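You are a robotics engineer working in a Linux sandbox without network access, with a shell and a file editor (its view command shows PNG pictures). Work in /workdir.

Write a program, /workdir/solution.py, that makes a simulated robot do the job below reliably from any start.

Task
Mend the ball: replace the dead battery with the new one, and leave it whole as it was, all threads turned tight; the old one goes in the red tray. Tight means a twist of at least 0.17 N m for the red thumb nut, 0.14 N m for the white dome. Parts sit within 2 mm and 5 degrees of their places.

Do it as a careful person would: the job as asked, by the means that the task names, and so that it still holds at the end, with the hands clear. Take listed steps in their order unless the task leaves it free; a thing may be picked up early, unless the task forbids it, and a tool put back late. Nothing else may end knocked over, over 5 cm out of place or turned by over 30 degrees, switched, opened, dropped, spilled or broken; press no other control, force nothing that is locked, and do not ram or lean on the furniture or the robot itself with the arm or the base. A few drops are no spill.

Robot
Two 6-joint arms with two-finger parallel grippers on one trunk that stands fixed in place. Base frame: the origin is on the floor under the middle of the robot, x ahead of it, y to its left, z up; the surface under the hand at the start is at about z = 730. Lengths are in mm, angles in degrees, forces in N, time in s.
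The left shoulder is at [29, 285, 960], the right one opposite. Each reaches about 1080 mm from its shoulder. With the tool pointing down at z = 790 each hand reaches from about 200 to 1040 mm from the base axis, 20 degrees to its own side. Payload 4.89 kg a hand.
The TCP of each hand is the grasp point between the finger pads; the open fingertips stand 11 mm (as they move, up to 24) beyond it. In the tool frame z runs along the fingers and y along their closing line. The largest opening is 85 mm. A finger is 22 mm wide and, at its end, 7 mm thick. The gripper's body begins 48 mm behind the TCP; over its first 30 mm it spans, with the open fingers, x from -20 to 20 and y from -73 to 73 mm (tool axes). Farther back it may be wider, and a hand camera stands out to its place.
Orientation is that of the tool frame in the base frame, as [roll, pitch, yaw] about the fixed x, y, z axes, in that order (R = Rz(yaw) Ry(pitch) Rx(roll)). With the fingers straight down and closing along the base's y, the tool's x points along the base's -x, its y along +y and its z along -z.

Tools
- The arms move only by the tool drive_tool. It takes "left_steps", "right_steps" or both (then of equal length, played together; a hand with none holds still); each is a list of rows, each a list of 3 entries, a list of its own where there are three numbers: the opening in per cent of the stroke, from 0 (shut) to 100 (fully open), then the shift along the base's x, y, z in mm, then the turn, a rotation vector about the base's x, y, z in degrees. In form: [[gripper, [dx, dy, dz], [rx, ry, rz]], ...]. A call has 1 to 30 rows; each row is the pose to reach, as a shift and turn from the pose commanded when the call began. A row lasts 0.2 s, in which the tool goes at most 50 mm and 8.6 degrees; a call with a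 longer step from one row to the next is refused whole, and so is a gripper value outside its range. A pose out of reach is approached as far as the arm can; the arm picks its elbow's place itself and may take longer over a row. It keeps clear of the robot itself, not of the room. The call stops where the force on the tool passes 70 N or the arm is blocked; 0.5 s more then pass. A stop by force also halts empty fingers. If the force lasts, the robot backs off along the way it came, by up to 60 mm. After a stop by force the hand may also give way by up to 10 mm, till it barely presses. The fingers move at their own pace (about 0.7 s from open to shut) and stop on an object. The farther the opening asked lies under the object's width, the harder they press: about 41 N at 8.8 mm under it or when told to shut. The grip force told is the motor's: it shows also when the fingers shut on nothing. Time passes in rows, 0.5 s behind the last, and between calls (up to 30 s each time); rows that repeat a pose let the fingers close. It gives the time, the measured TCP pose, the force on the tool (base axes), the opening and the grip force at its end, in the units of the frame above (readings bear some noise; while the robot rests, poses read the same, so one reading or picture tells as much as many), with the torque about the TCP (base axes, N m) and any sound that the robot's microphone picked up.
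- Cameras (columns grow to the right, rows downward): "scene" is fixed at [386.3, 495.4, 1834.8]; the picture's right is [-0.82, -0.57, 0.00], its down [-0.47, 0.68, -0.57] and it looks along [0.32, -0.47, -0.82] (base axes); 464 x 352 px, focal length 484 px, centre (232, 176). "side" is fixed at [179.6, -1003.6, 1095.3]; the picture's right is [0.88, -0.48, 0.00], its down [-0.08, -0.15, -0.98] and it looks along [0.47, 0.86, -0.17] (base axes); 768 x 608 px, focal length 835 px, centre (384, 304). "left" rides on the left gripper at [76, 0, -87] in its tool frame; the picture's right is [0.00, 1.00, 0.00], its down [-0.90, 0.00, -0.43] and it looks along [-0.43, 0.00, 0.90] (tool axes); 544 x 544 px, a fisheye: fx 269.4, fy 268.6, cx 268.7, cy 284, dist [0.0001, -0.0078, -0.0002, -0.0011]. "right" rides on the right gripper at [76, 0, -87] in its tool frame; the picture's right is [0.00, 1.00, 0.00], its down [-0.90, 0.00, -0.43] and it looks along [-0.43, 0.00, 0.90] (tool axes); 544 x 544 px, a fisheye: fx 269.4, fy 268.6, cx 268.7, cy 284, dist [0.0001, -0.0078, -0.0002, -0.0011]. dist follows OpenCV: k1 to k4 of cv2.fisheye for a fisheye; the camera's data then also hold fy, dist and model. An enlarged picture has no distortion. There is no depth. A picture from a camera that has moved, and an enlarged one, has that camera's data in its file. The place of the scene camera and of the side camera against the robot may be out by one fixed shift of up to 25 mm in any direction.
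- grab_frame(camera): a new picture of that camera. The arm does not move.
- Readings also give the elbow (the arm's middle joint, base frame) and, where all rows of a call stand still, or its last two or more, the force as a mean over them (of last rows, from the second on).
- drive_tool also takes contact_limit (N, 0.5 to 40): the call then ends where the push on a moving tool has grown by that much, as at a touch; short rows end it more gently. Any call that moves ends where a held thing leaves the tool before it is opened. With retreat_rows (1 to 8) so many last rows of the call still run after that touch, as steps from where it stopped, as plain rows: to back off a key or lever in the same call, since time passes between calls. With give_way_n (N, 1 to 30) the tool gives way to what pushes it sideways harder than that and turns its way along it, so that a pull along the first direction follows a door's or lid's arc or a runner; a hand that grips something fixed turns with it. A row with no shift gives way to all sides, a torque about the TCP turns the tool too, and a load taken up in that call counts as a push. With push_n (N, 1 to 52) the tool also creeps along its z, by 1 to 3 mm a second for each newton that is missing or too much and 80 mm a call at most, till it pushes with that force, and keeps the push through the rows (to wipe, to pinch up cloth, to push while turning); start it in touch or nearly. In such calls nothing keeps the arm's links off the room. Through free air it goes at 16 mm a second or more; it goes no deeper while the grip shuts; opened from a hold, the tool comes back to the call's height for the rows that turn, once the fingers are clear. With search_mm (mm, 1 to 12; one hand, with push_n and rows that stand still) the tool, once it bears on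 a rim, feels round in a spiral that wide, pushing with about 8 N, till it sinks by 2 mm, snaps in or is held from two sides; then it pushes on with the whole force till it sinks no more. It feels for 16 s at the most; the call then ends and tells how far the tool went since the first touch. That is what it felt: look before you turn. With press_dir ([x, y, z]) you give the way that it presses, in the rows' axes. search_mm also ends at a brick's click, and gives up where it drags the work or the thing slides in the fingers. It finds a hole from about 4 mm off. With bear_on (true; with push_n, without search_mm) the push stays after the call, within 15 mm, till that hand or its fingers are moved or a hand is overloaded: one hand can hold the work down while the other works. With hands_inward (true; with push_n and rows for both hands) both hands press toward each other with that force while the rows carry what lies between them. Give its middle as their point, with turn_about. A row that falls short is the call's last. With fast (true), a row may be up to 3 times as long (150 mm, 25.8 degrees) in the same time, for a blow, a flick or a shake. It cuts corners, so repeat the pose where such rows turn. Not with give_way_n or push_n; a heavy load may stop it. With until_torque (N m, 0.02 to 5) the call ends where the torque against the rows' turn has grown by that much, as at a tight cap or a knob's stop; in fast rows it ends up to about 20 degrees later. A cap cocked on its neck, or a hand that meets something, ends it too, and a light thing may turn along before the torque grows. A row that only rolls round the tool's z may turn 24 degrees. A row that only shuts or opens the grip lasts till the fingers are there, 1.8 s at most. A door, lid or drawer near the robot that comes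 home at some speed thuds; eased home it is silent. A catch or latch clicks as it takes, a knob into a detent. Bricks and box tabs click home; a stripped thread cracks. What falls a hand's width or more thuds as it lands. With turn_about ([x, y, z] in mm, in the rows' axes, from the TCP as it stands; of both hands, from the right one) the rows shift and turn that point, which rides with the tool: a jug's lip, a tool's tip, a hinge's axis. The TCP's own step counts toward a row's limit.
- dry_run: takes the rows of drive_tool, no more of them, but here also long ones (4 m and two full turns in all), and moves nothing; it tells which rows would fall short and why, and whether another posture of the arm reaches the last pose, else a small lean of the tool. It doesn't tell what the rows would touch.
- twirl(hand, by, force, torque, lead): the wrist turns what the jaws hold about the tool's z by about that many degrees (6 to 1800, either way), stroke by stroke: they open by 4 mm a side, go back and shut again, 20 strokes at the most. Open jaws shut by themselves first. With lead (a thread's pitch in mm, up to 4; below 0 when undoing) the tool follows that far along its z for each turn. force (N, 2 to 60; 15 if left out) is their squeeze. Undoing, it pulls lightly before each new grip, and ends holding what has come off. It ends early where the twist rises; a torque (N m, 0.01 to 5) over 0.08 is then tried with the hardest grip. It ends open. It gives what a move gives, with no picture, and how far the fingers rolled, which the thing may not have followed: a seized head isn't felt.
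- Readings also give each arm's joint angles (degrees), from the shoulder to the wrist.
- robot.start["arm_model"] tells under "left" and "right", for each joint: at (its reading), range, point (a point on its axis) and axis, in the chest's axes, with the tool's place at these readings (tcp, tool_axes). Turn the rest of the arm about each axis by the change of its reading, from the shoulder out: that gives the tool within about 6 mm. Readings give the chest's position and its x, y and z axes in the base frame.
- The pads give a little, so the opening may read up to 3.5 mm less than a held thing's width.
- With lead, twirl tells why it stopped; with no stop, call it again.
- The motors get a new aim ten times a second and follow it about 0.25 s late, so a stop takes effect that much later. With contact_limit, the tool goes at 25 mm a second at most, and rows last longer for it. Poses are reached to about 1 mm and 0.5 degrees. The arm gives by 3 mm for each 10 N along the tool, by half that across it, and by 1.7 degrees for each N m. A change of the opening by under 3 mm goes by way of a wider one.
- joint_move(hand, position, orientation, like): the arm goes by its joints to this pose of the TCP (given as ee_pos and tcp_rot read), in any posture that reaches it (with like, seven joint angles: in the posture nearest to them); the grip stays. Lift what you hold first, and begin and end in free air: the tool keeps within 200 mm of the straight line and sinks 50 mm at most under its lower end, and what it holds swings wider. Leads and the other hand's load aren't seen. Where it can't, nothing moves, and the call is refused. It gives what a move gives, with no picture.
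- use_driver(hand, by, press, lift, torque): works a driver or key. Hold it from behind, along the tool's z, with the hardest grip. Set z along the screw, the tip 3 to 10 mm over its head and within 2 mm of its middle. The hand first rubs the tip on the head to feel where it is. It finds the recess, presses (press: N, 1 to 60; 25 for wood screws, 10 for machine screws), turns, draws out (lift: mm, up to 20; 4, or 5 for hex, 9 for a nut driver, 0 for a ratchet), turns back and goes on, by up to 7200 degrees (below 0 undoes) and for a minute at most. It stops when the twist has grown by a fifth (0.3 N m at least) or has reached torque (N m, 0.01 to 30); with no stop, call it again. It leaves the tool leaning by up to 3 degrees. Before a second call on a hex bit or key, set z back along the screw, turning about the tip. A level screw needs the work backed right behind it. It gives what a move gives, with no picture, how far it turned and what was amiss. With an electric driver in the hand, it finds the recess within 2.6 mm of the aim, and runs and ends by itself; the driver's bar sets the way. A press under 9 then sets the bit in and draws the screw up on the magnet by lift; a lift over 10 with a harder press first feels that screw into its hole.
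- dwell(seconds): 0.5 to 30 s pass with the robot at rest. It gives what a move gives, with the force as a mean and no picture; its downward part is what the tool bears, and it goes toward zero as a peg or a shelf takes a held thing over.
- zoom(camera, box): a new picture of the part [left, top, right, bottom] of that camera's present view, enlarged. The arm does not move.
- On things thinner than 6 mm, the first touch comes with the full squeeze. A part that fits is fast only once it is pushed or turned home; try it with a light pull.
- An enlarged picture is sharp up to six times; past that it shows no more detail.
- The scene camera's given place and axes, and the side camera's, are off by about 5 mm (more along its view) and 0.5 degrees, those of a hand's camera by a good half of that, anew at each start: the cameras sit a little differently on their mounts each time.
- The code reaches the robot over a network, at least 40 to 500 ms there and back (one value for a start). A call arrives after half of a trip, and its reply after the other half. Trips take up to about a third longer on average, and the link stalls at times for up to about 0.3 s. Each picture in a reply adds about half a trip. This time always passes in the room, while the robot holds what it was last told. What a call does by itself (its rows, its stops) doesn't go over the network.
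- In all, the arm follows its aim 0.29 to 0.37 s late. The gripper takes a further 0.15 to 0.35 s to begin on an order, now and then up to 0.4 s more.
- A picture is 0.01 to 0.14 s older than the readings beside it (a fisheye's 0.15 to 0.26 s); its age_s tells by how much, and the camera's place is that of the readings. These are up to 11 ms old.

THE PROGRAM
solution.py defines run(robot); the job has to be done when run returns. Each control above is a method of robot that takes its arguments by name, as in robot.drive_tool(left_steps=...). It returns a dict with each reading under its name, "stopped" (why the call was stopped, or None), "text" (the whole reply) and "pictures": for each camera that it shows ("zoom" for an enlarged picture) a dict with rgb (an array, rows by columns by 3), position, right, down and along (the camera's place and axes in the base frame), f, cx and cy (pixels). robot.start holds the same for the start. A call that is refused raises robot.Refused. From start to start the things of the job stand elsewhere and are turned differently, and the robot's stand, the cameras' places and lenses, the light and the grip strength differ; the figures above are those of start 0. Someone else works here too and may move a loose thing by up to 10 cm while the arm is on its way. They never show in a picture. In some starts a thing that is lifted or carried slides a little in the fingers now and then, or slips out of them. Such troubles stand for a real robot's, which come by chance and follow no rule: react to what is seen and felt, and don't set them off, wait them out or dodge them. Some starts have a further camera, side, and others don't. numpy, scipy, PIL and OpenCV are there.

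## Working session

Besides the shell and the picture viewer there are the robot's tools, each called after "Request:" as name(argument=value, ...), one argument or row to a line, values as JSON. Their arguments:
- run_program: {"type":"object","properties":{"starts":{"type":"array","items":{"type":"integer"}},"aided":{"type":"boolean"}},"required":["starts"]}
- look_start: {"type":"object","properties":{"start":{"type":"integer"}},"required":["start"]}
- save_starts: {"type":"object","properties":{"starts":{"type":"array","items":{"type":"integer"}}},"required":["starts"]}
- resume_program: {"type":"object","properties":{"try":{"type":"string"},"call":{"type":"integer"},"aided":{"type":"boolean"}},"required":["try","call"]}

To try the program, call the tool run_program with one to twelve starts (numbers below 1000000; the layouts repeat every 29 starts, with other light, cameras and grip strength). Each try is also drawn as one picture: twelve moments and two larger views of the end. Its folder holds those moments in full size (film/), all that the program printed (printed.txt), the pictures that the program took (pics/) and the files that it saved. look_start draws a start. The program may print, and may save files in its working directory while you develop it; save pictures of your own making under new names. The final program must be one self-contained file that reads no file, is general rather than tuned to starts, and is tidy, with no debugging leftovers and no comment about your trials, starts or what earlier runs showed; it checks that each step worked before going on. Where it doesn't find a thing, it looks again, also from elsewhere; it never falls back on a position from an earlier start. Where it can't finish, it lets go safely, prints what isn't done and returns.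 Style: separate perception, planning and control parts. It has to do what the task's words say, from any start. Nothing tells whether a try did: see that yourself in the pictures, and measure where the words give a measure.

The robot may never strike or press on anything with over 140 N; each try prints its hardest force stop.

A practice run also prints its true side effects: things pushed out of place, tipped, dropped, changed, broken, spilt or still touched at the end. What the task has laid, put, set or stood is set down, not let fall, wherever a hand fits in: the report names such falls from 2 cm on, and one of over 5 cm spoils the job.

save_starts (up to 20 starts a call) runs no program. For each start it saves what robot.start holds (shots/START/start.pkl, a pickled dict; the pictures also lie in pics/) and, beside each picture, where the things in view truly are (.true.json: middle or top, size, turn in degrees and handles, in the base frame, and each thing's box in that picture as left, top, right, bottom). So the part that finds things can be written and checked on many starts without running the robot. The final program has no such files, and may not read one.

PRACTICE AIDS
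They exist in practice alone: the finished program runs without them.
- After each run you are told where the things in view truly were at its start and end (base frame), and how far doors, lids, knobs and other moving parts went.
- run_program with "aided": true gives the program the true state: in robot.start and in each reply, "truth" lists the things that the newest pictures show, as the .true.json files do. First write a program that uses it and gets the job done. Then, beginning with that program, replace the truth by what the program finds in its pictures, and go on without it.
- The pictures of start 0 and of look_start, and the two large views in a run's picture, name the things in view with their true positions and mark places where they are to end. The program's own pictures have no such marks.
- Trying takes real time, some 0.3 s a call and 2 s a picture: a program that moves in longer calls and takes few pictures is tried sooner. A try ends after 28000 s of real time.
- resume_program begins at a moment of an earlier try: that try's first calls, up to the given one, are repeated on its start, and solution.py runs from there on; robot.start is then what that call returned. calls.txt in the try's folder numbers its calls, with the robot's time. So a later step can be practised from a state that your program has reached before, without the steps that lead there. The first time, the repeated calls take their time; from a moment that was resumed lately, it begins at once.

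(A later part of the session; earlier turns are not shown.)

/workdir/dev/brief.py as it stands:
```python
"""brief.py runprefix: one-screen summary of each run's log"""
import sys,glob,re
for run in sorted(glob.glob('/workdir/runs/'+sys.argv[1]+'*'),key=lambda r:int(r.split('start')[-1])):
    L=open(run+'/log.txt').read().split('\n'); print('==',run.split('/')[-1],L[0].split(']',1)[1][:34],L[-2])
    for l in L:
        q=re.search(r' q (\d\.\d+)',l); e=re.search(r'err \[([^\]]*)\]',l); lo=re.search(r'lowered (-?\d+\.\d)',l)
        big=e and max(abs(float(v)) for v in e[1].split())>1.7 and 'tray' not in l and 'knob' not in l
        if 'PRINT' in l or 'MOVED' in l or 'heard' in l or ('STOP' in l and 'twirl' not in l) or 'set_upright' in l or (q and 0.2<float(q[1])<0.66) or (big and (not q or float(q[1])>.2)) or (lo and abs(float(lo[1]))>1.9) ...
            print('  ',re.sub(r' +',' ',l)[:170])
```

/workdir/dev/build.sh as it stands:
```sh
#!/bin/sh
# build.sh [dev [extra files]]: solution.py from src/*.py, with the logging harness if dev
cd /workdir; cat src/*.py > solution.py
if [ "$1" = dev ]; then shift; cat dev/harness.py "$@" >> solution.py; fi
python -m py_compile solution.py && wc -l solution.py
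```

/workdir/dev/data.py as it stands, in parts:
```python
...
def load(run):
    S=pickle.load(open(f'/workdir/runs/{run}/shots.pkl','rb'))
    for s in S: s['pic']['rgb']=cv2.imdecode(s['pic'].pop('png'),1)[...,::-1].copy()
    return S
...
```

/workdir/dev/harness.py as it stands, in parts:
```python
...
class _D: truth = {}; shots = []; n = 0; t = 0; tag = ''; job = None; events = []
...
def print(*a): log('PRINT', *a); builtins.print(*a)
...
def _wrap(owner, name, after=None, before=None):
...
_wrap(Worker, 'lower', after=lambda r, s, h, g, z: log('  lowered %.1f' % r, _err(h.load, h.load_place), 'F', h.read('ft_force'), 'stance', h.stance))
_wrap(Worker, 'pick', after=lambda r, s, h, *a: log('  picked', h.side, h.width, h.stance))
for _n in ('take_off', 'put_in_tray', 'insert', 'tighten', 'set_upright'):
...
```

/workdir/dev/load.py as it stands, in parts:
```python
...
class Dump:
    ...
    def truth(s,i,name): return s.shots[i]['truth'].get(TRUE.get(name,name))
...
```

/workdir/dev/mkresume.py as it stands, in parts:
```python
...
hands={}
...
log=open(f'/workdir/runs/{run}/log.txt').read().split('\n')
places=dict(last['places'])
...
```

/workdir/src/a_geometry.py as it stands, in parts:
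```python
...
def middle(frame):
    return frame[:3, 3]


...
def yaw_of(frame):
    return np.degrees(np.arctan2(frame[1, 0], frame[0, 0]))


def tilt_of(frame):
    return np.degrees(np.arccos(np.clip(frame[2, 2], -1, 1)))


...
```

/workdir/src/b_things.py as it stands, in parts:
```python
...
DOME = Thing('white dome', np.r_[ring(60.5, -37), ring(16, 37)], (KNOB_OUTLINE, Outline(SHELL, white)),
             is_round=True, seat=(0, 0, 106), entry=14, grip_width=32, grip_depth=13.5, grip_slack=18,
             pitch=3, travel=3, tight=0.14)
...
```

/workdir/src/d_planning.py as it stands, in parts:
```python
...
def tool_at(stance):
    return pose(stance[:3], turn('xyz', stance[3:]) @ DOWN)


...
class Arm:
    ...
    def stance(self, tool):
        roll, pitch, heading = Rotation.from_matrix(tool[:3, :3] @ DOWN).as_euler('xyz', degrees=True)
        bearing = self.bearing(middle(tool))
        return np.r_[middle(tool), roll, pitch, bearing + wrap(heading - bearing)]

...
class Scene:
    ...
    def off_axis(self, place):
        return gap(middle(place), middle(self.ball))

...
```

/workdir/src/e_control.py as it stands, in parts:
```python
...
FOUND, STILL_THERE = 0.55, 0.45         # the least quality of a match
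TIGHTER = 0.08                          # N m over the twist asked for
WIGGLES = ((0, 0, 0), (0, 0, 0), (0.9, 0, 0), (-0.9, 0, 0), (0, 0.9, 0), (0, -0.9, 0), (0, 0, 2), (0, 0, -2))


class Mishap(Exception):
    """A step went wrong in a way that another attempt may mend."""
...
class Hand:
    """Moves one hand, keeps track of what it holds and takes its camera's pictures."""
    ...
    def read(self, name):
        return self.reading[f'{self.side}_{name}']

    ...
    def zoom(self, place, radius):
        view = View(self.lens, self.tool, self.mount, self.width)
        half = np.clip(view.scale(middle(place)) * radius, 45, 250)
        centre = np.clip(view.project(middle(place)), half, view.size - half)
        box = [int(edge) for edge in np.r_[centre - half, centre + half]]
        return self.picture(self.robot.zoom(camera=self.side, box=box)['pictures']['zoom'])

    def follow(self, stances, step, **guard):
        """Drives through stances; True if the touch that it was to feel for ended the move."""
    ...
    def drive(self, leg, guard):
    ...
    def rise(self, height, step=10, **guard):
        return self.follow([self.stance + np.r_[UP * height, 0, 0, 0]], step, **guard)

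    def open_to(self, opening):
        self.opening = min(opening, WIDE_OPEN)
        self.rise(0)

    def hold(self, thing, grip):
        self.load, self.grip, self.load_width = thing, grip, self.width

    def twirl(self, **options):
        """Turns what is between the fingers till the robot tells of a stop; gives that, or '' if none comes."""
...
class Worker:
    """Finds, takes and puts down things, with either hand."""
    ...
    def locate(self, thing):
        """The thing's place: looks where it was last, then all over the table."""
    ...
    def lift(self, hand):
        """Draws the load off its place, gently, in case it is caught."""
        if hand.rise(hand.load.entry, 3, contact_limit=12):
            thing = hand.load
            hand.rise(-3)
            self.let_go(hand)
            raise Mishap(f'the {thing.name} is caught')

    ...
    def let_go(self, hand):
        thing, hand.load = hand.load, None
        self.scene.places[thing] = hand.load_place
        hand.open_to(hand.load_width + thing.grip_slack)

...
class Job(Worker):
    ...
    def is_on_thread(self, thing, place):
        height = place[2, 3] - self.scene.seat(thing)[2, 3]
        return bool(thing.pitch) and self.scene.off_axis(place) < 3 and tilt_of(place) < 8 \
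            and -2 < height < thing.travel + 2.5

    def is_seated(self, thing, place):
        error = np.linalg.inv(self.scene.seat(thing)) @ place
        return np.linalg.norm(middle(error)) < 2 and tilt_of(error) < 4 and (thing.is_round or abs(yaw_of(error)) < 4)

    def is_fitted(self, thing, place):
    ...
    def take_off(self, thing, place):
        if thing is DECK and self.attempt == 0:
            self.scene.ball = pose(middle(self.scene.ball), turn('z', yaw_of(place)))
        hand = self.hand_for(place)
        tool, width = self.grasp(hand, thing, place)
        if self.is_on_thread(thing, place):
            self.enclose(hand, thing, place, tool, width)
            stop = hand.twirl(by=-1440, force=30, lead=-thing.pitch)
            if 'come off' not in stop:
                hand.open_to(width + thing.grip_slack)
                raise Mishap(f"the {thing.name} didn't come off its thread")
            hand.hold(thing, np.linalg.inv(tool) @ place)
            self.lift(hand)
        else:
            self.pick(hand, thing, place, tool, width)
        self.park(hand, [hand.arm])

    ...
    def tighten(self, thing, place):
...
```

```bash
cd /workdir; python dev/brief.py 022 | grep -v "kitting plate" | grep -v "confirm white dome"; for s in 13 14 16 17 18 19 21 22 23 24 25 26; do echo $s $(grep -E "\] +twirl" runs/022_start$s/log.txt | awk '{print $NF}'); done
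```

```text
== 022_start13  ball [760.2 -59.5 730. ] right [a [284 1079s] cpu 27 pictures 103
   [199 692s] STOP drive_tool stopped in row 8 (right hand): the held thing left the tool; the commanded pose is now the measured one [[693.8, -156.7, 800.1]]
   [199 692s] PRINT Trying again: the red thumb nut slipped out.
   [284 1079s] PRINT The ball is mended.
== 022_start14  ball [818. -12. 730.] right [arra [268 1079s] cpu 25 pictures 96
   [268 1079s] PRINT The ball is mended.
== 022_start16  ball [811.1 -56.3 730. ] right [a [269 1039s] cpu 24 pictures 96
   [269 1039s] PRINT The ball is mended.
== 022_start17  ball [768.  34. 730.] left [array [296 1212s] cpu 26 pictures 104
   [43 84s] measure red tray [18, 19] q 0.63 rough off [ 7.5 -3.2 1.1] [ 771.1 -139.9 742.9] err [ 0.1 0.1 -1.1] yaw -179.7 tilt 0.0/0
   [59 236s] PRINT Trying again: the white dome didn't come off its thread.
   [71 305s] PRINT Trying again: the white dome didn't come off its thread.
   [296 1212s] PRINT The ball is mended.
== 022_start18  ball [760.  38. 730.] left [array [272 1071s] cpu 26 pictures 97
   [182 661s] lowered 5.2 [770.8 40.2 833. ] err [ 0.8 0.2 -2. ] yaw -4.5 tilt 0.1/1 F [0.4, 0.7, 1.1] stance [770.9 40.2 853.9 -0.1 -0.5 1.4]
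   [272 1071s] PRINT The ball is mended.
== 022_start19  ball [765.3  39.5 730. ] left [ar [273 1009s] cpu 24 pictures 96
   [273 1009s] PRINT The ball is mended.
== 022_start21  ball [763.5 -10.5 730. ] right [a [276 1072s] cpu 24 pictures 99
   [52 113s] measure white dome [23, 24] q 0.65 rough off [-0.1 0.1 0.4] [771. -9.8 835.3] err [-0. 0.2 -0.7] yaw 0.0 tilt 0.2/0
   [161 615s] lowered 7.2 [743.4 -10.2 811.9] err [ 0.4 -0.2 0.9] yaw 0.8 tilt 0.3/1 F [-0.3, 0.2, -0.2] stance [743. -10.7 839.5 0.3 -0.5 91.4]
   [244 965s] lowered 3.3 [771.5 -9.4 842. ] err [-0.5 -0.4 0. ] yaw 0.0 tilt 0.1/1 F [0.3, 0.8, 0.2] stance [770.1 -9.9 888.9 -0. -1.6 17.5]
   [276 1072s] PRINT The ball is mended.
== 022_start22  ball [769.2  42.  730. ] left [ar [270 1009s] cpu 26 pictures 96
   [270 1009s] PRINT The ball is mended.
== 022_start23  ball [865.6  89.1 730. ] left [ar [299 1048s] cpu 25 pictures 104
   [133 494s] gauge dead battery [51] q 0.74 shift [ 1. -0.7 -1.3] [ 758.7 -104.4 756.9] err [ 0.7 -0.4 -2.1] yaw -0.1 tilt 0.7/1 
   [299 1048s] PRINT The ball is mended.
== 022_start24  ball [768.3  42.6 730. ] left [ar [282 1018s] cpu 27 pictures 103
   [194 644s] MOVED red thumb nut [663.0, 148.0, 736.0] -46.0 -> [588.0, 168.0, 736.0] -46.0 0
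   [195 644s] PRINT Trying again: the red thumb nut isn't where it was.
   [282 1018s] PRINT The ball is mended.
== 022_start25  ball [864.7  87.3 730. ] left [ar [323 1265s] cpu 29 pictures 115
   [120 535s] MOVED white dome [869.0, 288.0, 767.0] -74.0 -> [950.0, 310.0, 767.0] -74.0 0
   [269 1086s] STOP drive_tool stopped in row 8 (left hand): the held thing left the tool; the commanded pose is now the measured one [[939.7, 283.3, 868.6]]
   [269 1086s] PRINT Trying again: the white dome slipped out.
   [274 1098s] measure white dome [97, 98] q 0.38 rough off [14.4 20. 2.4] [935.5 290.5 764.3] err [ 3.5 11.5 -2.7] yaw 0.0 tilt 19.1/0
   [323 1265s] PRINT The ball is mended.
== 022_start26  ball [818.7 -10.7 730. ] right [a [268 1059s] cpu 26 pictures 96
   [268 1059s] PRINT The ball is mended.
13 -511.0 -870.0 -720.0 -720.0 1050.0 900.0 228.0 358.0
14 -521.0 -860.0 -720.0 -720.0 1060.0 900.0 226.0 355.0
16 -511.0 -870.0 -720.0 -720.0 1050.0 900.0 230.0 359.0
17 -568.0 -112.0 -172.0 -331.0 -870.0 -720.0 -720.0 1050.0 900.0 227.0 357.0
18 -511.0 -870.0 -720.0 -720.0 1050.0 910.0 227.0 357.0
19 -511.0 -860.0 -720.0 -730.0 1050.0 900.0 227.0 357.0
21 -701.0 -890.0 -720.0 -720.0 1030.0 900.0 252.0 356.0
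22 -511.0 -870.0 -720.0 -720.0 1050.0 900.0 225.0 355.0
23 -511.0 -860.0 -720.0 -720.0 1060.0 900.0 212.0 358.0
24 -511.0 -870.0 -720.0 -720.0 1050.0 900.0 212.0 358.0
25 -511.0 -860.0 -720.0 -720.0 1060.0 910.0 205.0 354.0
26 -521.0 -860.0 -720.0 -720.0 1060.0 900.0 218.0 356.0
```

```bash
cd /workdir; sed -n 5,36p runs/022_start17/log.txt | sed 's/  */ /g' | cut -c1-220; echo; sed -n 8,18p runs/022_start21/log.txt | sed 's/  */ /g' | cut -c1-200; echo; grep -A7 "lowered 5.2" runs/022_start18/log.txt | sed 's/  */ /g'| cut -c1-200;  grep -B2 -A3 "lowered [37].[23]" runs/022_start21/log.txt | sed 's/  */ /g'| cut -c1-200; echo; grep -A12 "dome slipped" runs/022_start25/log.txt | sed 's/  */ /g'| cut -c1-200
```

```text
[37 64s] ball [771. 40. 729.7]
[43 84s] measure red tray [18, 19] q 0.63 rough off [ 7.5 -3.2 1.1] [ 771.1 -139.9 742.9] err [ 0.1 0.1 -1.1] yaw -179.7 tilt 0.0/0
[47 94s] measure new battery [20, 21] q 0.99 rough off [ 2.4 -0.6 0.2] [675.4 174. 743.8] err [ 0.4 -0. -0.2] yaw -0.2 tilt 0.0/0
[51 103s] measure white dome [22, 23] q 0.75 rough off [0.4 0.1 0.1] [770.6 39.9 835.6] err [-0.4 -0.1 -0.4] yaw 0.0 tilt 0.3/0
[51 103s] take_off white dome attempt 0
[54 107s] confirm white dome [24] q 0.72 shift [ 0.5 -0. -0.1] [771.1 39.9 835.5] err [ 0.1 -0.1 -0.5] yaw 0.0 tilt 0.3/0 
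[56 111s] confirm white dome [25] q 0.69 shift [0.7 0. 0. ] [771.3 39.9 835.6] err [ 0.3 -0.1 -0.4] yaw 0.0 tilt 0.3/0 
[57 186s] twirl -568.0
[58 234s] STOP twirl it turns too hard, or the strokes slip, at about 0.77 N m []
[58 234s] twirl -112.0
[59 236s] PRINT Trying again: the white dome didn't come off its thread.
[64 245s] measure white dome [26, 27] q 0.76 rough off [-0.1 -0.3 -2.5] [770.7 40.2 838.1] err [-0.3 0.2 -0.9] yaw 0.0 tilt 0.4/0
[64 245s] take_off white dome attempt 1
[67 250s] confirm white dome [28] q 0.74 shift [0.1 0.1 0.1] [770.8 40.3 838.2] err [-0.2 0.3 -0.8] yaw 0.0 tilt 0.4/0 
[69 254s] confirm white dome [29] q 0.68 shift [0.3 0.2 0.1] [771.1 40.4 838.2] err [ 0.1 0.4 -0.8] yaw 0.0 tilt 0.4/0 
[70 303s] STOP twirl it turns too hard, or the strokes slip, at about 0.80 N m []
[70 303s] twirl -172.0
[71 305s] PRINT Trying again: the white dome didn't come off its thread.
[76 316s] measure white dome [30, 31] q 0.77 rough off [-0.3 0.4 -0.1] [771. 39.8 838.2] err [ 0. -0.2 -0.8] yaw 0.0 tilt 0.3/0
[76 316s] take_off white dome attempt 2
[79 320s] confirm white dome [32] q 0.72 shift [ 0.2 -0.1 0.2] [771.2 39.7 838.3] err [ 0.2 -0.3 -0.7] yaw 0.0 tilt 0.3/0 
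[81 324s] confirm white dome [33] q 0.69 shift [ 0.2 -0. 0.2] [771.2 39.7 838.4] err [ 0.2 -0.3 -0.6] yaw 0.0 tilt 0.3/0 
[82 357s] STOP twirl it has come off its thread and is still held []
[82 357s] twirl -331.0
[87 368s] gauge white dome [35] q 0.92 shift [-0.1 0. -1.2] [781.7 237.2 779.9] err [ 0.7 0.2 -1.1] yaw 0.0 tilt 0.5/0 
[89 372s] lowered -0.5 [782.3 236.1 766.2] err [ 0.3 0.1 -0.8] yaw 0.0 tilt 0.2/0 F [0.2, -0.9, 0.2] stance [782.1 235.7 814.1 0.4 0.1 -9.5]
[95 384s] measure white dome [36, 37] q 0.94 rough off [ 0.6 0.3 -0. ] [781.7 235.8 766.2] err [-0.3 -0.2 -0.8] yaw 0.0 tilt 0.0/0
[99 393s] measure red thumb nut [38, 39] q 0.94 rough off [-0. -0.5 -0.4] [771. 40.5 842.1] err [0. 0.5 0.1] yaw 0.0 tilt 0.2/0
[99 393s] take_off red thumb nut attempt 0
[102 398s] confirm red thumb nut [40] q 0.91 shift [-0. 0.1 0. ] [771. 40.5 842.2] err [0. 0.5 0.2] yaw 0.0 tilt 0.2/0 
[104 401s] confirm red thumb nut [41] q 0.87 shift [ 0.1 -0.1 -0.1] [771.1 40.4 842.1] err [0.1 0.4 0.1] yaw 0.0 tilt 0.2/0 
[105 472s] twirl -870.0

[52 113s] measure white dome [23, 24] q 0.65 rough off [-0.1 0.1 0.4] [771. -9.8 835.3] err [-0. 0.2 -0.7] yaw 0.0 tilt 0.2/0
[52 113s] take_off white dome attempt 0
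[55 118s] confirm white dome [25] q 0.68 shift [-0.2 -0. 0.3] [770.8 -9.8 835.6] err [-0.2 0.2 -0.4] yaw 0.0 tilt 0.2/0 
[57 122s] confirm white dome [26] q 0.67 shift [0.2 0.1 0.4] [771.2 -9.7 835.7] err [ 0.2 0.3 -0.3] yaw 0.0 tilt 0.2/0 
[58 186s] STOP twirl it has come off its thread and is still held []
[58 186s] twirl -701.0
[63 197s] gauge white dome [28] q 0.91 shift [-0. 0.1 -1.9] [707.2 181.2 779.2] err [0.2 0.2 0.2] yaw 0.0 tilt 0.5/1 
[65 202s] lowered 0.4 [705.5 179.5 767.1] err [-0.5 0.5 0.1] yaw 0.0 tilt 0.2/0 F [-0.5, 0.9, -0.4] stance [706. 180.3 815.7 -0.4 0.1 38.9]
[71 215s] measure white dome [29, 30] q 0.99 rough off [0.2 0.2 0.4] [705.3 179.3 766.8] err [ 0.3 0.3 -0.2] yaw 0.0 tilt 0.0/0
[75 224s] measure red thumb nut [31, 32] q 0.98 rough off [-0.2 0.3 -0.4] [771.1 -9.9 842.1] err [0.1 0.1 0.1] yaw 0.0 tilt 0.1/0
[75 224s] take_off red thumb nut attempt 0

[182 661s] lowered 5.2 [770.8 40.2 833. ] err [ 0.8 0.2 -2. ] yaw -4.5 tilt 0.1/1 F [0.4, 0.7, 1.1] stance [770.9 40.2 853.9 -0.1 -0.5 1.4]
[184 664s] gauge deck [68] q 0.95 shift [ 0. -0.1 1.1] [771. 39.9 857.8] err [-0. -0.1 -0.2] yaw 0.1 tilt 0.5/1 
[186 673s] lowered -0.3 [771.3 39.9 827.5] err [ 0.3 -0.1 -0.5] yaw 0.1 tilt 0.0/0 F [0.7, 1.1, 1.1] stance [770.7 40.3 847.3 -0. -1.1 -3.1]
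[192 686s] measure deck [69, 70] q 0.84 rough off [ 0.4 -0.1 -0.7] [771. 40. 828.2] err [-0. 0. 0.2] yaw -0.3 tilt 0.3/0
[196 696s] measure red thumb nut [71, 72] q 0.94 rough off [ 0.3 0. -0.3] [681.7 163.2 736. ] err [-0.3 0.2 0. ] yaw 0.0 tilt 0.0/0
[196 696s] insert red thumb nut attempt 0
[199 702s] confirm red thumb nut [73] q 0.95 shift [ 0.1 -0.1 -0.1] [681.7 163.2 736. ] err [-0.3 0.2 -0. ] yaw 0.0 tilt 0.0/0 
[201 706s] confirm red thumb nut [74] q 0.93 shift [ 0.2 -0. -0. ] [681.9 163.2 736. ] err [-0.1 0.2 -0. ] yaw 0.0 tilt 0.0/0 
[157 604s] picked right 15.9 [636.8 51.1 787.8 0.1 0.1 129.7]
[159 610s] gauge new battery [61] q 0.98 shift [ 0.1 -0.1 0.1] [744.3 -11.5 827.5] err [ 0.3 -0.5 1.5] yaw 0.4 tilt 0.6/0 
[161 615s] lowered 7.2 [743.4 -10.2 811.9] err [ 0.4 -0.2 0.9] yaw 0.8 tilt 0.3/1 F [-0.3, 0.2, -0.2] stance [743. -10.7 839.5 0.3 -0.5 91.4]
[163 617s] gauge new battery [62] q 0.99 shift [-0. -0.1 0.1] [743.7 -10.7 821.2] err [-0.3 -0.7 1.2] yaw 1.0 tilt 0.1/1 
[165 622s] lowered 1.8 [743.1 -10.5 806.5] err [ 0.1 -0.5 1.5] yaw 1.0 tilt 0.1/1 F [-0.2, -1.0, 0.8] stance [743. -10.7 833.9 0.2 -0.6 91.3]
[171 637s] measure new battery [63, 64] q 0.92 rough off [ 0.2 -0.9 1.5] [742.9 -9.6 804.9] err [-0.1 0.4 -0.1] yaw 0.3 tilt 0.1/0
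--
[239 951s] picked right 31.9 [705.2 179.7 827.3 0. 0. 35.4]
[242 959s] gauge white dome [87] q 0.71 shift [-0.3 -0.2 -0.3] [770.3 -10.5 859.3] err [-0.7 -0.5 0.3] yaw 0.0 tilt 1.6/0 
[244 965s] lowered 3.3 [771.5 -9.4 842. ] err [-0.5 -0.4 0. ] yaw 0.0 tilt 0.1/1 F [0.3, 0.8, 0.2] stance [770.1 -9.9 888.9 -0. -1.6 17.5]
[246 967s] gauge white dome [88] q 0.84 shift [ 0.1 0. -0.1] [771.7 -9.5 852.8] err [-0.3 -0.5 -0.2] yaw 0.0 tilt 0.1/1 
[248 972s] lowered 0.2 [770.1 -9.2 838.9] err [ 0.1 -0.2 -0.1] yaw 0.0 tilt 0.2/1 F [1.4, 0.2, -0.3] stance [770. -9.9 885.9 -0. -1.6 17.7]
[254 985s] measure white dome [89, 90] q 0.69 rough off [-0.8 0.3 0.1] [770.9 -9.5 838.8] err [-0.1 -0.5 -0.2] yaw 0.0 tilt 0.2/0

[269 1086s] PRINT Trying again: the white dome slipped out.
[274 1098s] measure white dome [97, 98] q 0.38 rough off [14.4 20. 2.4] [935.5 290.5 764.3] err [ 3.5 11.5 -2.7] yaw 0.0 tilt 19.1/0
[279 1110s] measure white dome [100, 101] q 0.95 rough off [-3.4 0.4 0.4] [931.8 279.2 766.5] err [-0.2 0.2 -0.5] yaw 0.0 tilt 0.0/0
[279 1110s] insert white dome attempt 1
[282 1115s] confirm white dome [102] q 0.93 shift [0.2 0. 0.3] [932. 279.2 766.8] err [ 0. 0.2 -0.2] yaw 0.0 tilt 0.1/0 
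[284 1120s] confirm white dome [103] q 0.89 shift [0.2 0.2 0.5] [932.1 279.3 767. ] err [ 0.1 0.3 -0. ] yaw 0.0 tilt 0.1/0 
[286 1125s] picked left 32.0 [931.8 278.9 827.1 0. 0. -0.9]
[289 1134s] gauge white dome [104] q 0.78 shift [ 0.6 -0.2 0.5] [871.7 89.4 859.1] err [-0.3 0.4 0.1] yaw 0.0 tilt 0.7/0 
[291 1140s] lowered 0.1 [871. 90.4 839. ] err [ 0. 0.4 -0. ] yaw 0.0 tilt 0.1/0 F [0.4, -0.8, 1.6] stance [869.8 90.5 885.1 0. -0.8 -13.7]
[297 1154s] measure white dome [105, 106] q 0.75 rough off [-0.3 0.1 0.1] [871.3 90.3 838.8] err [ 0.3 0.3 -0.2] yaw 0.0 tilt 0.2/0
[297 1154s] tighten white dome attempt 2
[300 1160s] confirm white dome [107] q 0.66 shift [0.2 0.3 0.3] [871.3 90.5 839.1] err [0.3 0.5 0.1] yaw 0.0 tilt 0.0/0 
[302 1164s] confirm white dome [108] q 0.66 shift [0.2 0.1 0.4] [871.3 90.3 839.2] err [0.3 0.3 0.2] yaw 0.0 tilt 0.0/0 
```

```bash
cd /workdir; cat > dev/x_dome.py <<'E'

def _T(n):
    t=_D.truth.get(n); return t and (t['centre'], t['yaw'], t['tilt'])
def _st(tag, hand, place):
    F, M, w = hand.read('ft_force'), hand.read('moment'), hand.width
    hand.zoom(place, 90)
    log('ST', tag, 'tcp', hand.arm.stance(hand.tool), 'w', w, 'F', F, 'M', M, 'dome', _T('white dome'), 'ball', _T('ball robot'))
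def experiment(s):
    hand = s.hands[0]; place = s.scene.places[DOME]
    _st('begin', hand, place)
    for k in range(9):
        hand.reading = hand.robot.twirl(hand=hand.side, by=-120 if k else -300, force=30, lead=-3)
        hand.stance = hand.arm.stance(hand.tool); stop = hand.reading['stopped'] or ''
        _st('twirl', hand, place)
        if 'come off' in stop: break
    hand.opening = 0
    hand.rise(-8, 1, contact_limit=4); hand.open_to(50); hand.rise(2); _st('put back', hand, place)
    place = s.locate(DOME); s.tighten(DOME, place); _st('tight', hand, place)
    hand.rise(0); _st('open', hand, place); hand.open_to(0); hand.rise(0); _st('shut', hand, place)
    for k in range(4):
        t = hand.rise(2, 1, contact_limit=12); hand.rise(0); _st(f'lift {t}', hand, place)
        if t: break
    hand.rise(-12, 1, contact_limit=6); hand.open_to(50); _st('end', hand, place); hand.rise(60)
E
python dev/mkresume.py 022_start17 56 9 dev/x_dome.py
```

```text
1468 solution.py
resume 022_start17 call 56 last picture at call 56 confirm white dome load None ['white dome', 'red tray', 'new battery']
```

Request:
resume_program(
  try="022_start17",
  call=56,
  aided=true,
)

```text
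start 17: the program ran to its end; ended at 289 s after 50 calls; force stops 0; side effects: none; picture: runs/023_start17/film.png
truly, at the start (base frame, mm): new battery middle [675.0, 174.0, 744.0], turned 89.0 degrees; white dome middle [771.0, 40.0, 836.0], turned -90.0 degrees; ball scrap top [771.0, -140.0, 734.0], turned -90.0 degrees; blue plug middle [601.0, 419.0, 736.0], turned 90.0 degrees; yellow plug middle [646.0, 409.0, 736.0], turned 90.0 degrees; grey plug middle [691.0, 424.0, 736.0], turned -90.0 degrees; green plug middle [736.0, 413.0, 736.0], turned 90.0 degrees; blue blade fuse middle [560.0, -368.0, 749.0], turned 0.0 degrees; grey terminal plug middle [612.0, -368.0, 748.0], turned -90.0 degrees; ball robot middle [771.0, 40.0, 790.0], turned -90.0 degrees; plug-in relay middle [668.0, -368.0, 752.0], turned 0.0 degrees; green terminal plug middle [558.0, -422.0, 748.0], turned -90.0 degrees; round buzzer middle [614.0, -422.0, 749.0], turned -90.0 degrees; red tray middle [771.0, -140.0, 744.0], turned -90.0 degrees; kitting plate middle [641.0, -395.0, 738.0], turned -90.0 degrees; red blade fuse middle [668.0, -422.0, 749.0], turned 0.0 degrees
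truly, at the end (base frame, mm): new battery middle [675.0, 174.0, 744.0], turned 89.0 degrees; white dome middle [771.0, 40.0, 836.0], turned 75.0 degrees; ball scrap top [771.0, -140.0, 734.0], turned -90.0 degrees; green terminal plug middle [558.0, -422.0, 748.0], turned -90.0 degrees; blue blade fuse middle [560.0, -368.0, 749.0], turned 0.0 degrees; round buzzer middle [614.0, -422.0, 749.0], turned -90.0 degrees; grey terminal plug middle [612.0, -368.0, 748.0], turned -90.0 degrees; blue plug middle [601.0, 419.0, 736.0], turned 90.0 degrees; red blade fuse middle [668.0, -422.0, 749.0], turned 0.0 degrees; plug-in relay middle [668.0, -368.0, 752.0], turned 0.0 degrees; yellow plug middle [646.0, 409.0, 736.0], turned 90.0 degrees; kitting plate middle [641.0, -395.0, 738.0], turned -90.0 degrees; grey plug middle [691.0, 424.0, 736.0], turned -90.0 degrees; radio controller middle [723.0, -395.0, 747.0], turned -90.0 degrees; green plug middle [736.0, 413.0, 736.0], turned 90.0 degrees; orange terminal plug middle [573.0, -758.0, 748.0], turned -90.0 degrees
Not done: take off the white dome, take off the red thumb nut, take off the deck, put the dead battery in the tray, fit the new battery, fit the deck, fit the red thumb nut, fit the white dome, see that the dead battery lies in the tray.
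```

```bash
cd /workdir; sed 's/  */ /g' runs/023_start17/log.txt | cut -c1-250
```

```text
[56 111s] ball [771. 40. 729.7] left resumed
[57 111s] ST begin tcp [771.4 40.4 881.4 -0.2 0.1 -13.2] w 49.9 F [0.0, 0.4, 0.7] M [0.0, 0.01, 0.0] dome ([771.0, 40.0, 836.0], -90.0, 0) ball ([771.0, 40.0, 790.0], -90.0, 0)
[58 147s] twirl -300.0
[59 147s] ST twirl tcp [772.1 40.1 884.4 0.2 0.3 106.4] w 47.2 F [0.3, -0.2, 0.3] M [-0.01, 0.0, 0.02] dome ([771.0, 40.0, 839.0], -150.0, 0) ball ([771.0, 40.0, 790.0], -89.0, 0)
[60 167s] twirl -120.0
[61 167s] ST twirl tcp [771.9 40.2 885.9 -0.1 0.2 106.4] w 46.8 F [0.6, 0.7, -0.2] M [0.01, 0.02, -0.03] dome ([771.0, 40.0, 839.0], -30.0, 0) ball ([771.0, 40.0, 790.0], -89.0, 0)
[62 184s] STOP twirl it has come off its thread and is still held []
[62 184s] twirl -120.0
[63 184s] ST twirl tcp [771.6 40.2 891.1 0. -0.2 106.6] w 31.6 F [0.5, 0.0, -0.7] M [-0.02, -0.02, -0.01] dome ([772.0, 40.0, 844.0], 90.0, 0) ball ([771.0, 40.0, 790.0], -89.0, 0)
[64 186s] MOVED white dome [772.0, 40.0, 844.0] 90.0 -> [771.0, 40.0, 839.0] 90.0 0
[67 190s] ST put back tcp [771.2 40.4 887.9 -0.1 -0.2 106.6] w 50.4 F [0.7, -0.3, -0.1] M [-0.01, 0.02, -0.02] dome ([771.0, 40.0, 839.0], 90.0, 0) ball ([771.0, 40.0, 790.0], -89.0, 0)
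[73 203s] measure white dome [5, 6] q 0.79 rough off [-0.6 -0. -2.6] [771.3 40. 838.2] err [ 0.3 -0. -0.8] yaw 0.0 tilt 0.3/0
[73 203s] tighten white dome attempt 0
[76 207s] confirm white dome [7] q 0.64 shift [ 0.4 -0.1 0.2] [771.4 39.9 838.4] err [ 0.4 -0.1 -0.6] yaw 0.0 tilt 0.0/0 
[78 210s] confirm white dome [8] q 0.63 shift [ 0.3 -0.1 0.2] [771.3 39.9 838.4] err [ 0.3 -0.1 -0.6] yaw 0.0 tilt 0.0/0 
[79 250s] STOP twirl the twist at the wrist rose to the torque asked for []
[79 250s] twirl 383.0
[81 251s] ST tight tcp [771.6 40.4 882. 0.1 -0.3 15.3] w 50.7 F [-0.4, 0.3, -0.1] M [0.02, 0.02, -0.02] dome ([771.0, 40.0, 836.0], 76.0, 0) ball ([771.0, 40.0, 790.0], -89.0, 0)
[83 253s] ST open tcp [771.7 40.4 882. 0.1 -0.3 15.3] w 50.7 F [-0.9, -0.2, -0.5] M [0.02, 0.02, 0.06] dome ([771.0, 40.0, 836.0], 76.0, 0) ball ([771.0, 40.0, 790.0], -89.0, 0)
[86 256s] ST shut tcp [771.7 40.4 882. -0. -0.3 15.3] w 31.7 F [0.1, -0.3, -0.1] M [0.0, -0.01, 0.01] dome ([771.0, 40.0, 836.0], 76.0, 0) ball ([771.0, 40.0, 790.0], -89.0, 0)
[89 260s] ST lift False tcp [771.8 40.1 882.9 0.1 -0.3 15.3] w 31.7 F [-0.3, -0.6, -4.4] M [-0.03, 0.04, 0.0] dome ([771.0, 40.0, 837.0], 76.0, 0) ball ([771.0, 40.0, 791.0], -89.0, 0)
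[92 263s] ST lift False tcp [772. 40.3 885. 0.1 -0.3 15.3] w 31.7 F [-0.3, -0.3, -4.7] M [0.02, -0.01, -0.01] dome ([771.0, 40.0, 839.0], 76.0, 0) ball ([771.0, 40.0, 793.0], -89.0, 0)
[95 266s] ST lift False tcp [771.7 40.2 886.3 0.1 -0.3 15.3] w 31.7 F [-0.6, 0.2, -4.3] M [0.02, -0.02, -0.02] dome ([771.0, 40.0, 840.0], 76.0, 0) ball ([771.0, 40.0, 794.0], -89.0, 0)
[98 270s] ST lift False tcp [772.1 40.4 888.9 0.1 -0.3 15.3] w 31.7 F [-0.2, -0.5, -4.1] M [0.02, -0.02, -0.01] dome ([771.0, 40.0, 843.0], 76.0, 0) ball ([771.0, 40.0, 797.0], -89.0, 0)
[99 274s] MOVED white dome [771.0, 40.0, 843.0] 76.0 -> [771.0, 40.0, 836.0] 75.0 0
[99 274s] MOVED ball robot [771.0, 40.0, 797.0] -89.0 -> [771.0, 40.0, 790.0] -89.0 0
[101 276s] ST end tcp [771.5 40.2 882.1 -0. -0.4 15.3] w 50.3 F [0.1, 0.6, 0.9] M [-0.02, 0.02, 0.03] dome ([771.0, 40.0, 836.0], 75.0, 0) ball ([771.0, 40.0, 790.0], -89.0, 0)
[106 289s] PRINT Not done: take off the white dome, take off the red thumb nut, take off the deck, put the dead battery in the tray, fit the new battery, fit the deck, fit the red thumb nut, fit the white dome, see that the dead battery lies in the t
[106 289s] cpu 2 pictures 17
```

```bash
cd /workdir; python - <<'E'
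import pickle,glob,re,numpy as np,collections
F=np.array([[pickle.load(open(f,'rb'))[s+'_ft_force'] for s in ('left','right')] for f in glob.glob('/workdir/shots/*/start.pkl')])
print(F.shape,F.mean(0).round(2),F.std(0).round(2),np.abs(F[...,2]).max())
L=collections.defaultdict(list)
for f in glob.glob('/workdir/runs/018*/log.txt')+glob.glob('/workdir/runs/022*/log.txt'):
    cur=None
    for l in open(f):
        m=re.search(r'\] (take_off|put_in_tray|insert|tighten) (.*) attempt',l)
        if m: cur=m[1]+' '+m[2]
        m=re.search(r'lowered (-?\d+\.\d)',l)
        if m: L[cur].append(float(m[1]))
for k,v in L.items(): print(k,sorted(v))
E
sed -n 1,400p runs/023_start17/calls.txt | head -3; grep -rn "dwell" dev/*.py | head -3
```

```text
(29, 2, 3) [[-0.08  0.1  -0.04]
 [-0.11  0.01  0.06]] [[0.48 0.63 0.64]
 [0.63 0.46 0.54]] 1.9
take_off white dome [-0.8, -0.5, -0.5, -0.3, -0.3, -0.2, -0.1, -0.1, -0.1, -0.1, -0.1, 0.0, -0.0, 0.0, 0.1, 0.2, 0.3, 0.3, 0.4, 0.4]
take_off red thumb nut [-0.9, -0.5, -0.3, -0.3, -0.2, -0.2, -0.2, -0.2, -0.1, -0.0, -0.0, 0.0, 0.3, 0.5, 0.5, 0.5, 0.5, 0.6, 0.6]
take_off deck [0.1, 0.1, 0.3, 0.4, 0.4, 0.6, 0.6, 0.6, 0.8, 0.8, 0.9, 0.9, 0.9, 0.9, 1.0, 1.1, 1.1, 1.1, 1.1, 1.2]
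put_in_tray dead battery [-1.4, -0.9, -0.4, -0.2, -0.1, -0.1, -0.0, 0.0, 0.1, 0.2, 0.3, 0.3, 0.3, 0.3, 0.3, 0.5, 0.5, 0.5, 0.6, 0.6, 0.7, 0.7, 0.7]
insert new battery [-0.1, 0.1, 0.2, 0.3, 0.3, 0.4, 0.4, 0.5, 0.5, 0.6, 0.7, 0.7, 0.7, 0.8, 0.8, 1.0, 1.0, 1.1, 1.1, 1.8, 7.2]
insert deck [-0.4, -0.3, -0.2, -0.1, -0.1, -0.1, -0.1, -0.1, 0.0, 0.1, 0.1, 0.1, 0.2, 0.2, 0.3, 0.3, 0.4, 0.5, 0.6, 0.8, 5.2]
insert red thumb nut [-0.8, -0.7, -0.5, -0.4, -0.4, -0.4, -0.4, -0.4, -0.3, -0.1, -0.1, -0.1, -0.1, 0.0, 0.0, 0.1, 0.3, 0.5, 0.5, 0.7]
insert white dome [-0.4, -0.3, -0.3, -0.3, -0.3, -0.3, -0.2, -0.2, -0.1, -0.1, -0.1, 0.0, -0.0, 0.1, 0.1, 0.1, 0.1, 0.2, 0.2, 0.6, 3.3]
1 2.2 s drive_tool
2 2.4 s grab_frame
3 2.6 s grab_frame
dev/xlib.py:17:        if 'left_ee_pos' not in s.r: s.r=robot.dwell(seconds=0.5)
```

```bash
cd /workdir; python - <<'E'
p='/workdir/src/e_control.py'; s=open(p).read()
s=s.replace('''TIGHTER = 0.08                          # N m over the twist asked for
''','''TIGHTER = 0.08                          # N m over the twist asked for
HEAVIEST = 2                            # N: more than any part weighs, less than the ball does
''')
s=s.replace('''    def hold(self, thing, grip):''','''    def weigh(self):
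        self.reading = self.robot.dwell(seconds=1)
        return -self.read('ft_force')[2]

    def hold(self, thing, grip):''')
s=s.replace('''        """Draws the load off its place, gently, in case it is caught."""
        if hand.rise(hand.load.entry, 3, contact_limit=12):
            thing = hand.load
            hand.rise(-3)
            self.let_go(hand)
''','''        """Draws the load off its place; puts it back if it is caught or brings the ball along."""
        thing, start = hand.load, hand.stance
        if hand.rise(thing.entry, 3, contact_limit=12) or hand.weigh() > HEAVIEST:
            hand.follow([start], 1.5)
            self.let_go(hand)
''')
s=s.replace('''        return np.linalg.norm(middle(error)) < 2 and tilt_of(error) < 4 and (thing.is_round or abs(yaw_of(error)) < 4)
''','''        return (np.abs(middle(error)) < (2, 2, 1.6)).all() and tilt_of(error) < 4 \\
            and (thing.is_round or abs(yaw_of(error)) < 4)
''')
s=s.replace('''        if self.is_on_thread(thing, place):
            self.tighten(thing, place)
''','''        if thing in self.tightened:         # tight but not home: the thread is crossed
            self.tightened.remove(thing)
            self.take_off(thing, place)
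        elif self.is_on_thread(thing, place):
            self.tighten(thing, place)
''')
open(p,'w').write(s)
p='/workdir/dev/harness.py'; s=open(p).read()
s=s.replace("_wrap(Worker, 'pick',","_wrap(Hand, 'weigh', after=lambda r, h: log('  weight %.1f' % r))\n_wrap(Worker, 'pick',")
open(p,'w').write(s)
E
cat > dev/x_inject.py <<'E'

# ---- experiment: let loads fall at random points of their carries
class _I: rng = None; left = 6; p = 0.55; anywhere = False; per = {}
_follow0 = Hand.follow
_travel0 = Worker.travel
def _travel1(s, hand, stance, opening=None):
    hand.inject = bool(hand.load)
    try: _travel0(s, hand, stance, opening)
    finally: hand.inject = False
Worker.travel = _travel1
def _follow1(h, stances, step, **guard):
    if _I.rng is None: _I.rng = np.random.default_rng(int(abs(h.robot.start['left_ee_pos'][0] * 1000 + h.robot.start['left_ft_force'][0] * 77 + h.robot.start['right_ft_force'][1] * 700)))
    if h.load and getattr(h, 'inject', False) and _I.left and _I.per.get(h.load.name, 0) < 2 and _I.rng.random() < _I.p:
        rows = h.arm.rows([h.stance, *stances], step); sc = _D.job.scene
        ok = [k for k in range(len(rows) - 3) if _I.anywhere or all(sc.off_axis(tool_at(r) @ h.grip) > 62 + h.load.radius for r in rows[k:k + 4])]
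        if ok:
            k = _I.rng.choice(ok); _I.left -= 1; thing = h.load; _I.per[thing.name] = _I.per.get(thing.name, 0) + 1
            todo = rows[:k]
            while todo:
                leg = list(itertools.takewhile(lambda row: np.abs(row - h.stance)[3:].sum() < 150, todo[:30])); todo = todo[len(leg):]; h.drive(leg, {})
            h.load = None; h.opening = h.load_width + 14
            log('INJECT', thing.name, 'at', middle(tool_at(rows[k + 2]) @ h.grip) - middle(sc.ball))
            h.drive(rows[k:k + 4] + rows[k + 3:k + 4] * 3, {})
            raise Mishap('dropped ' + thing.name)
    return _follow0(h, stances, step, **guard)
Hand.follow = _follow1
_print1 = print
def print(*a):
    if 'dropped' in str(a[0]): log('PRINT', *a)
    else: _print1(*a)
E
dev/build.sh dev dev/x_inject.py
```

```text
1458 solution.py
```

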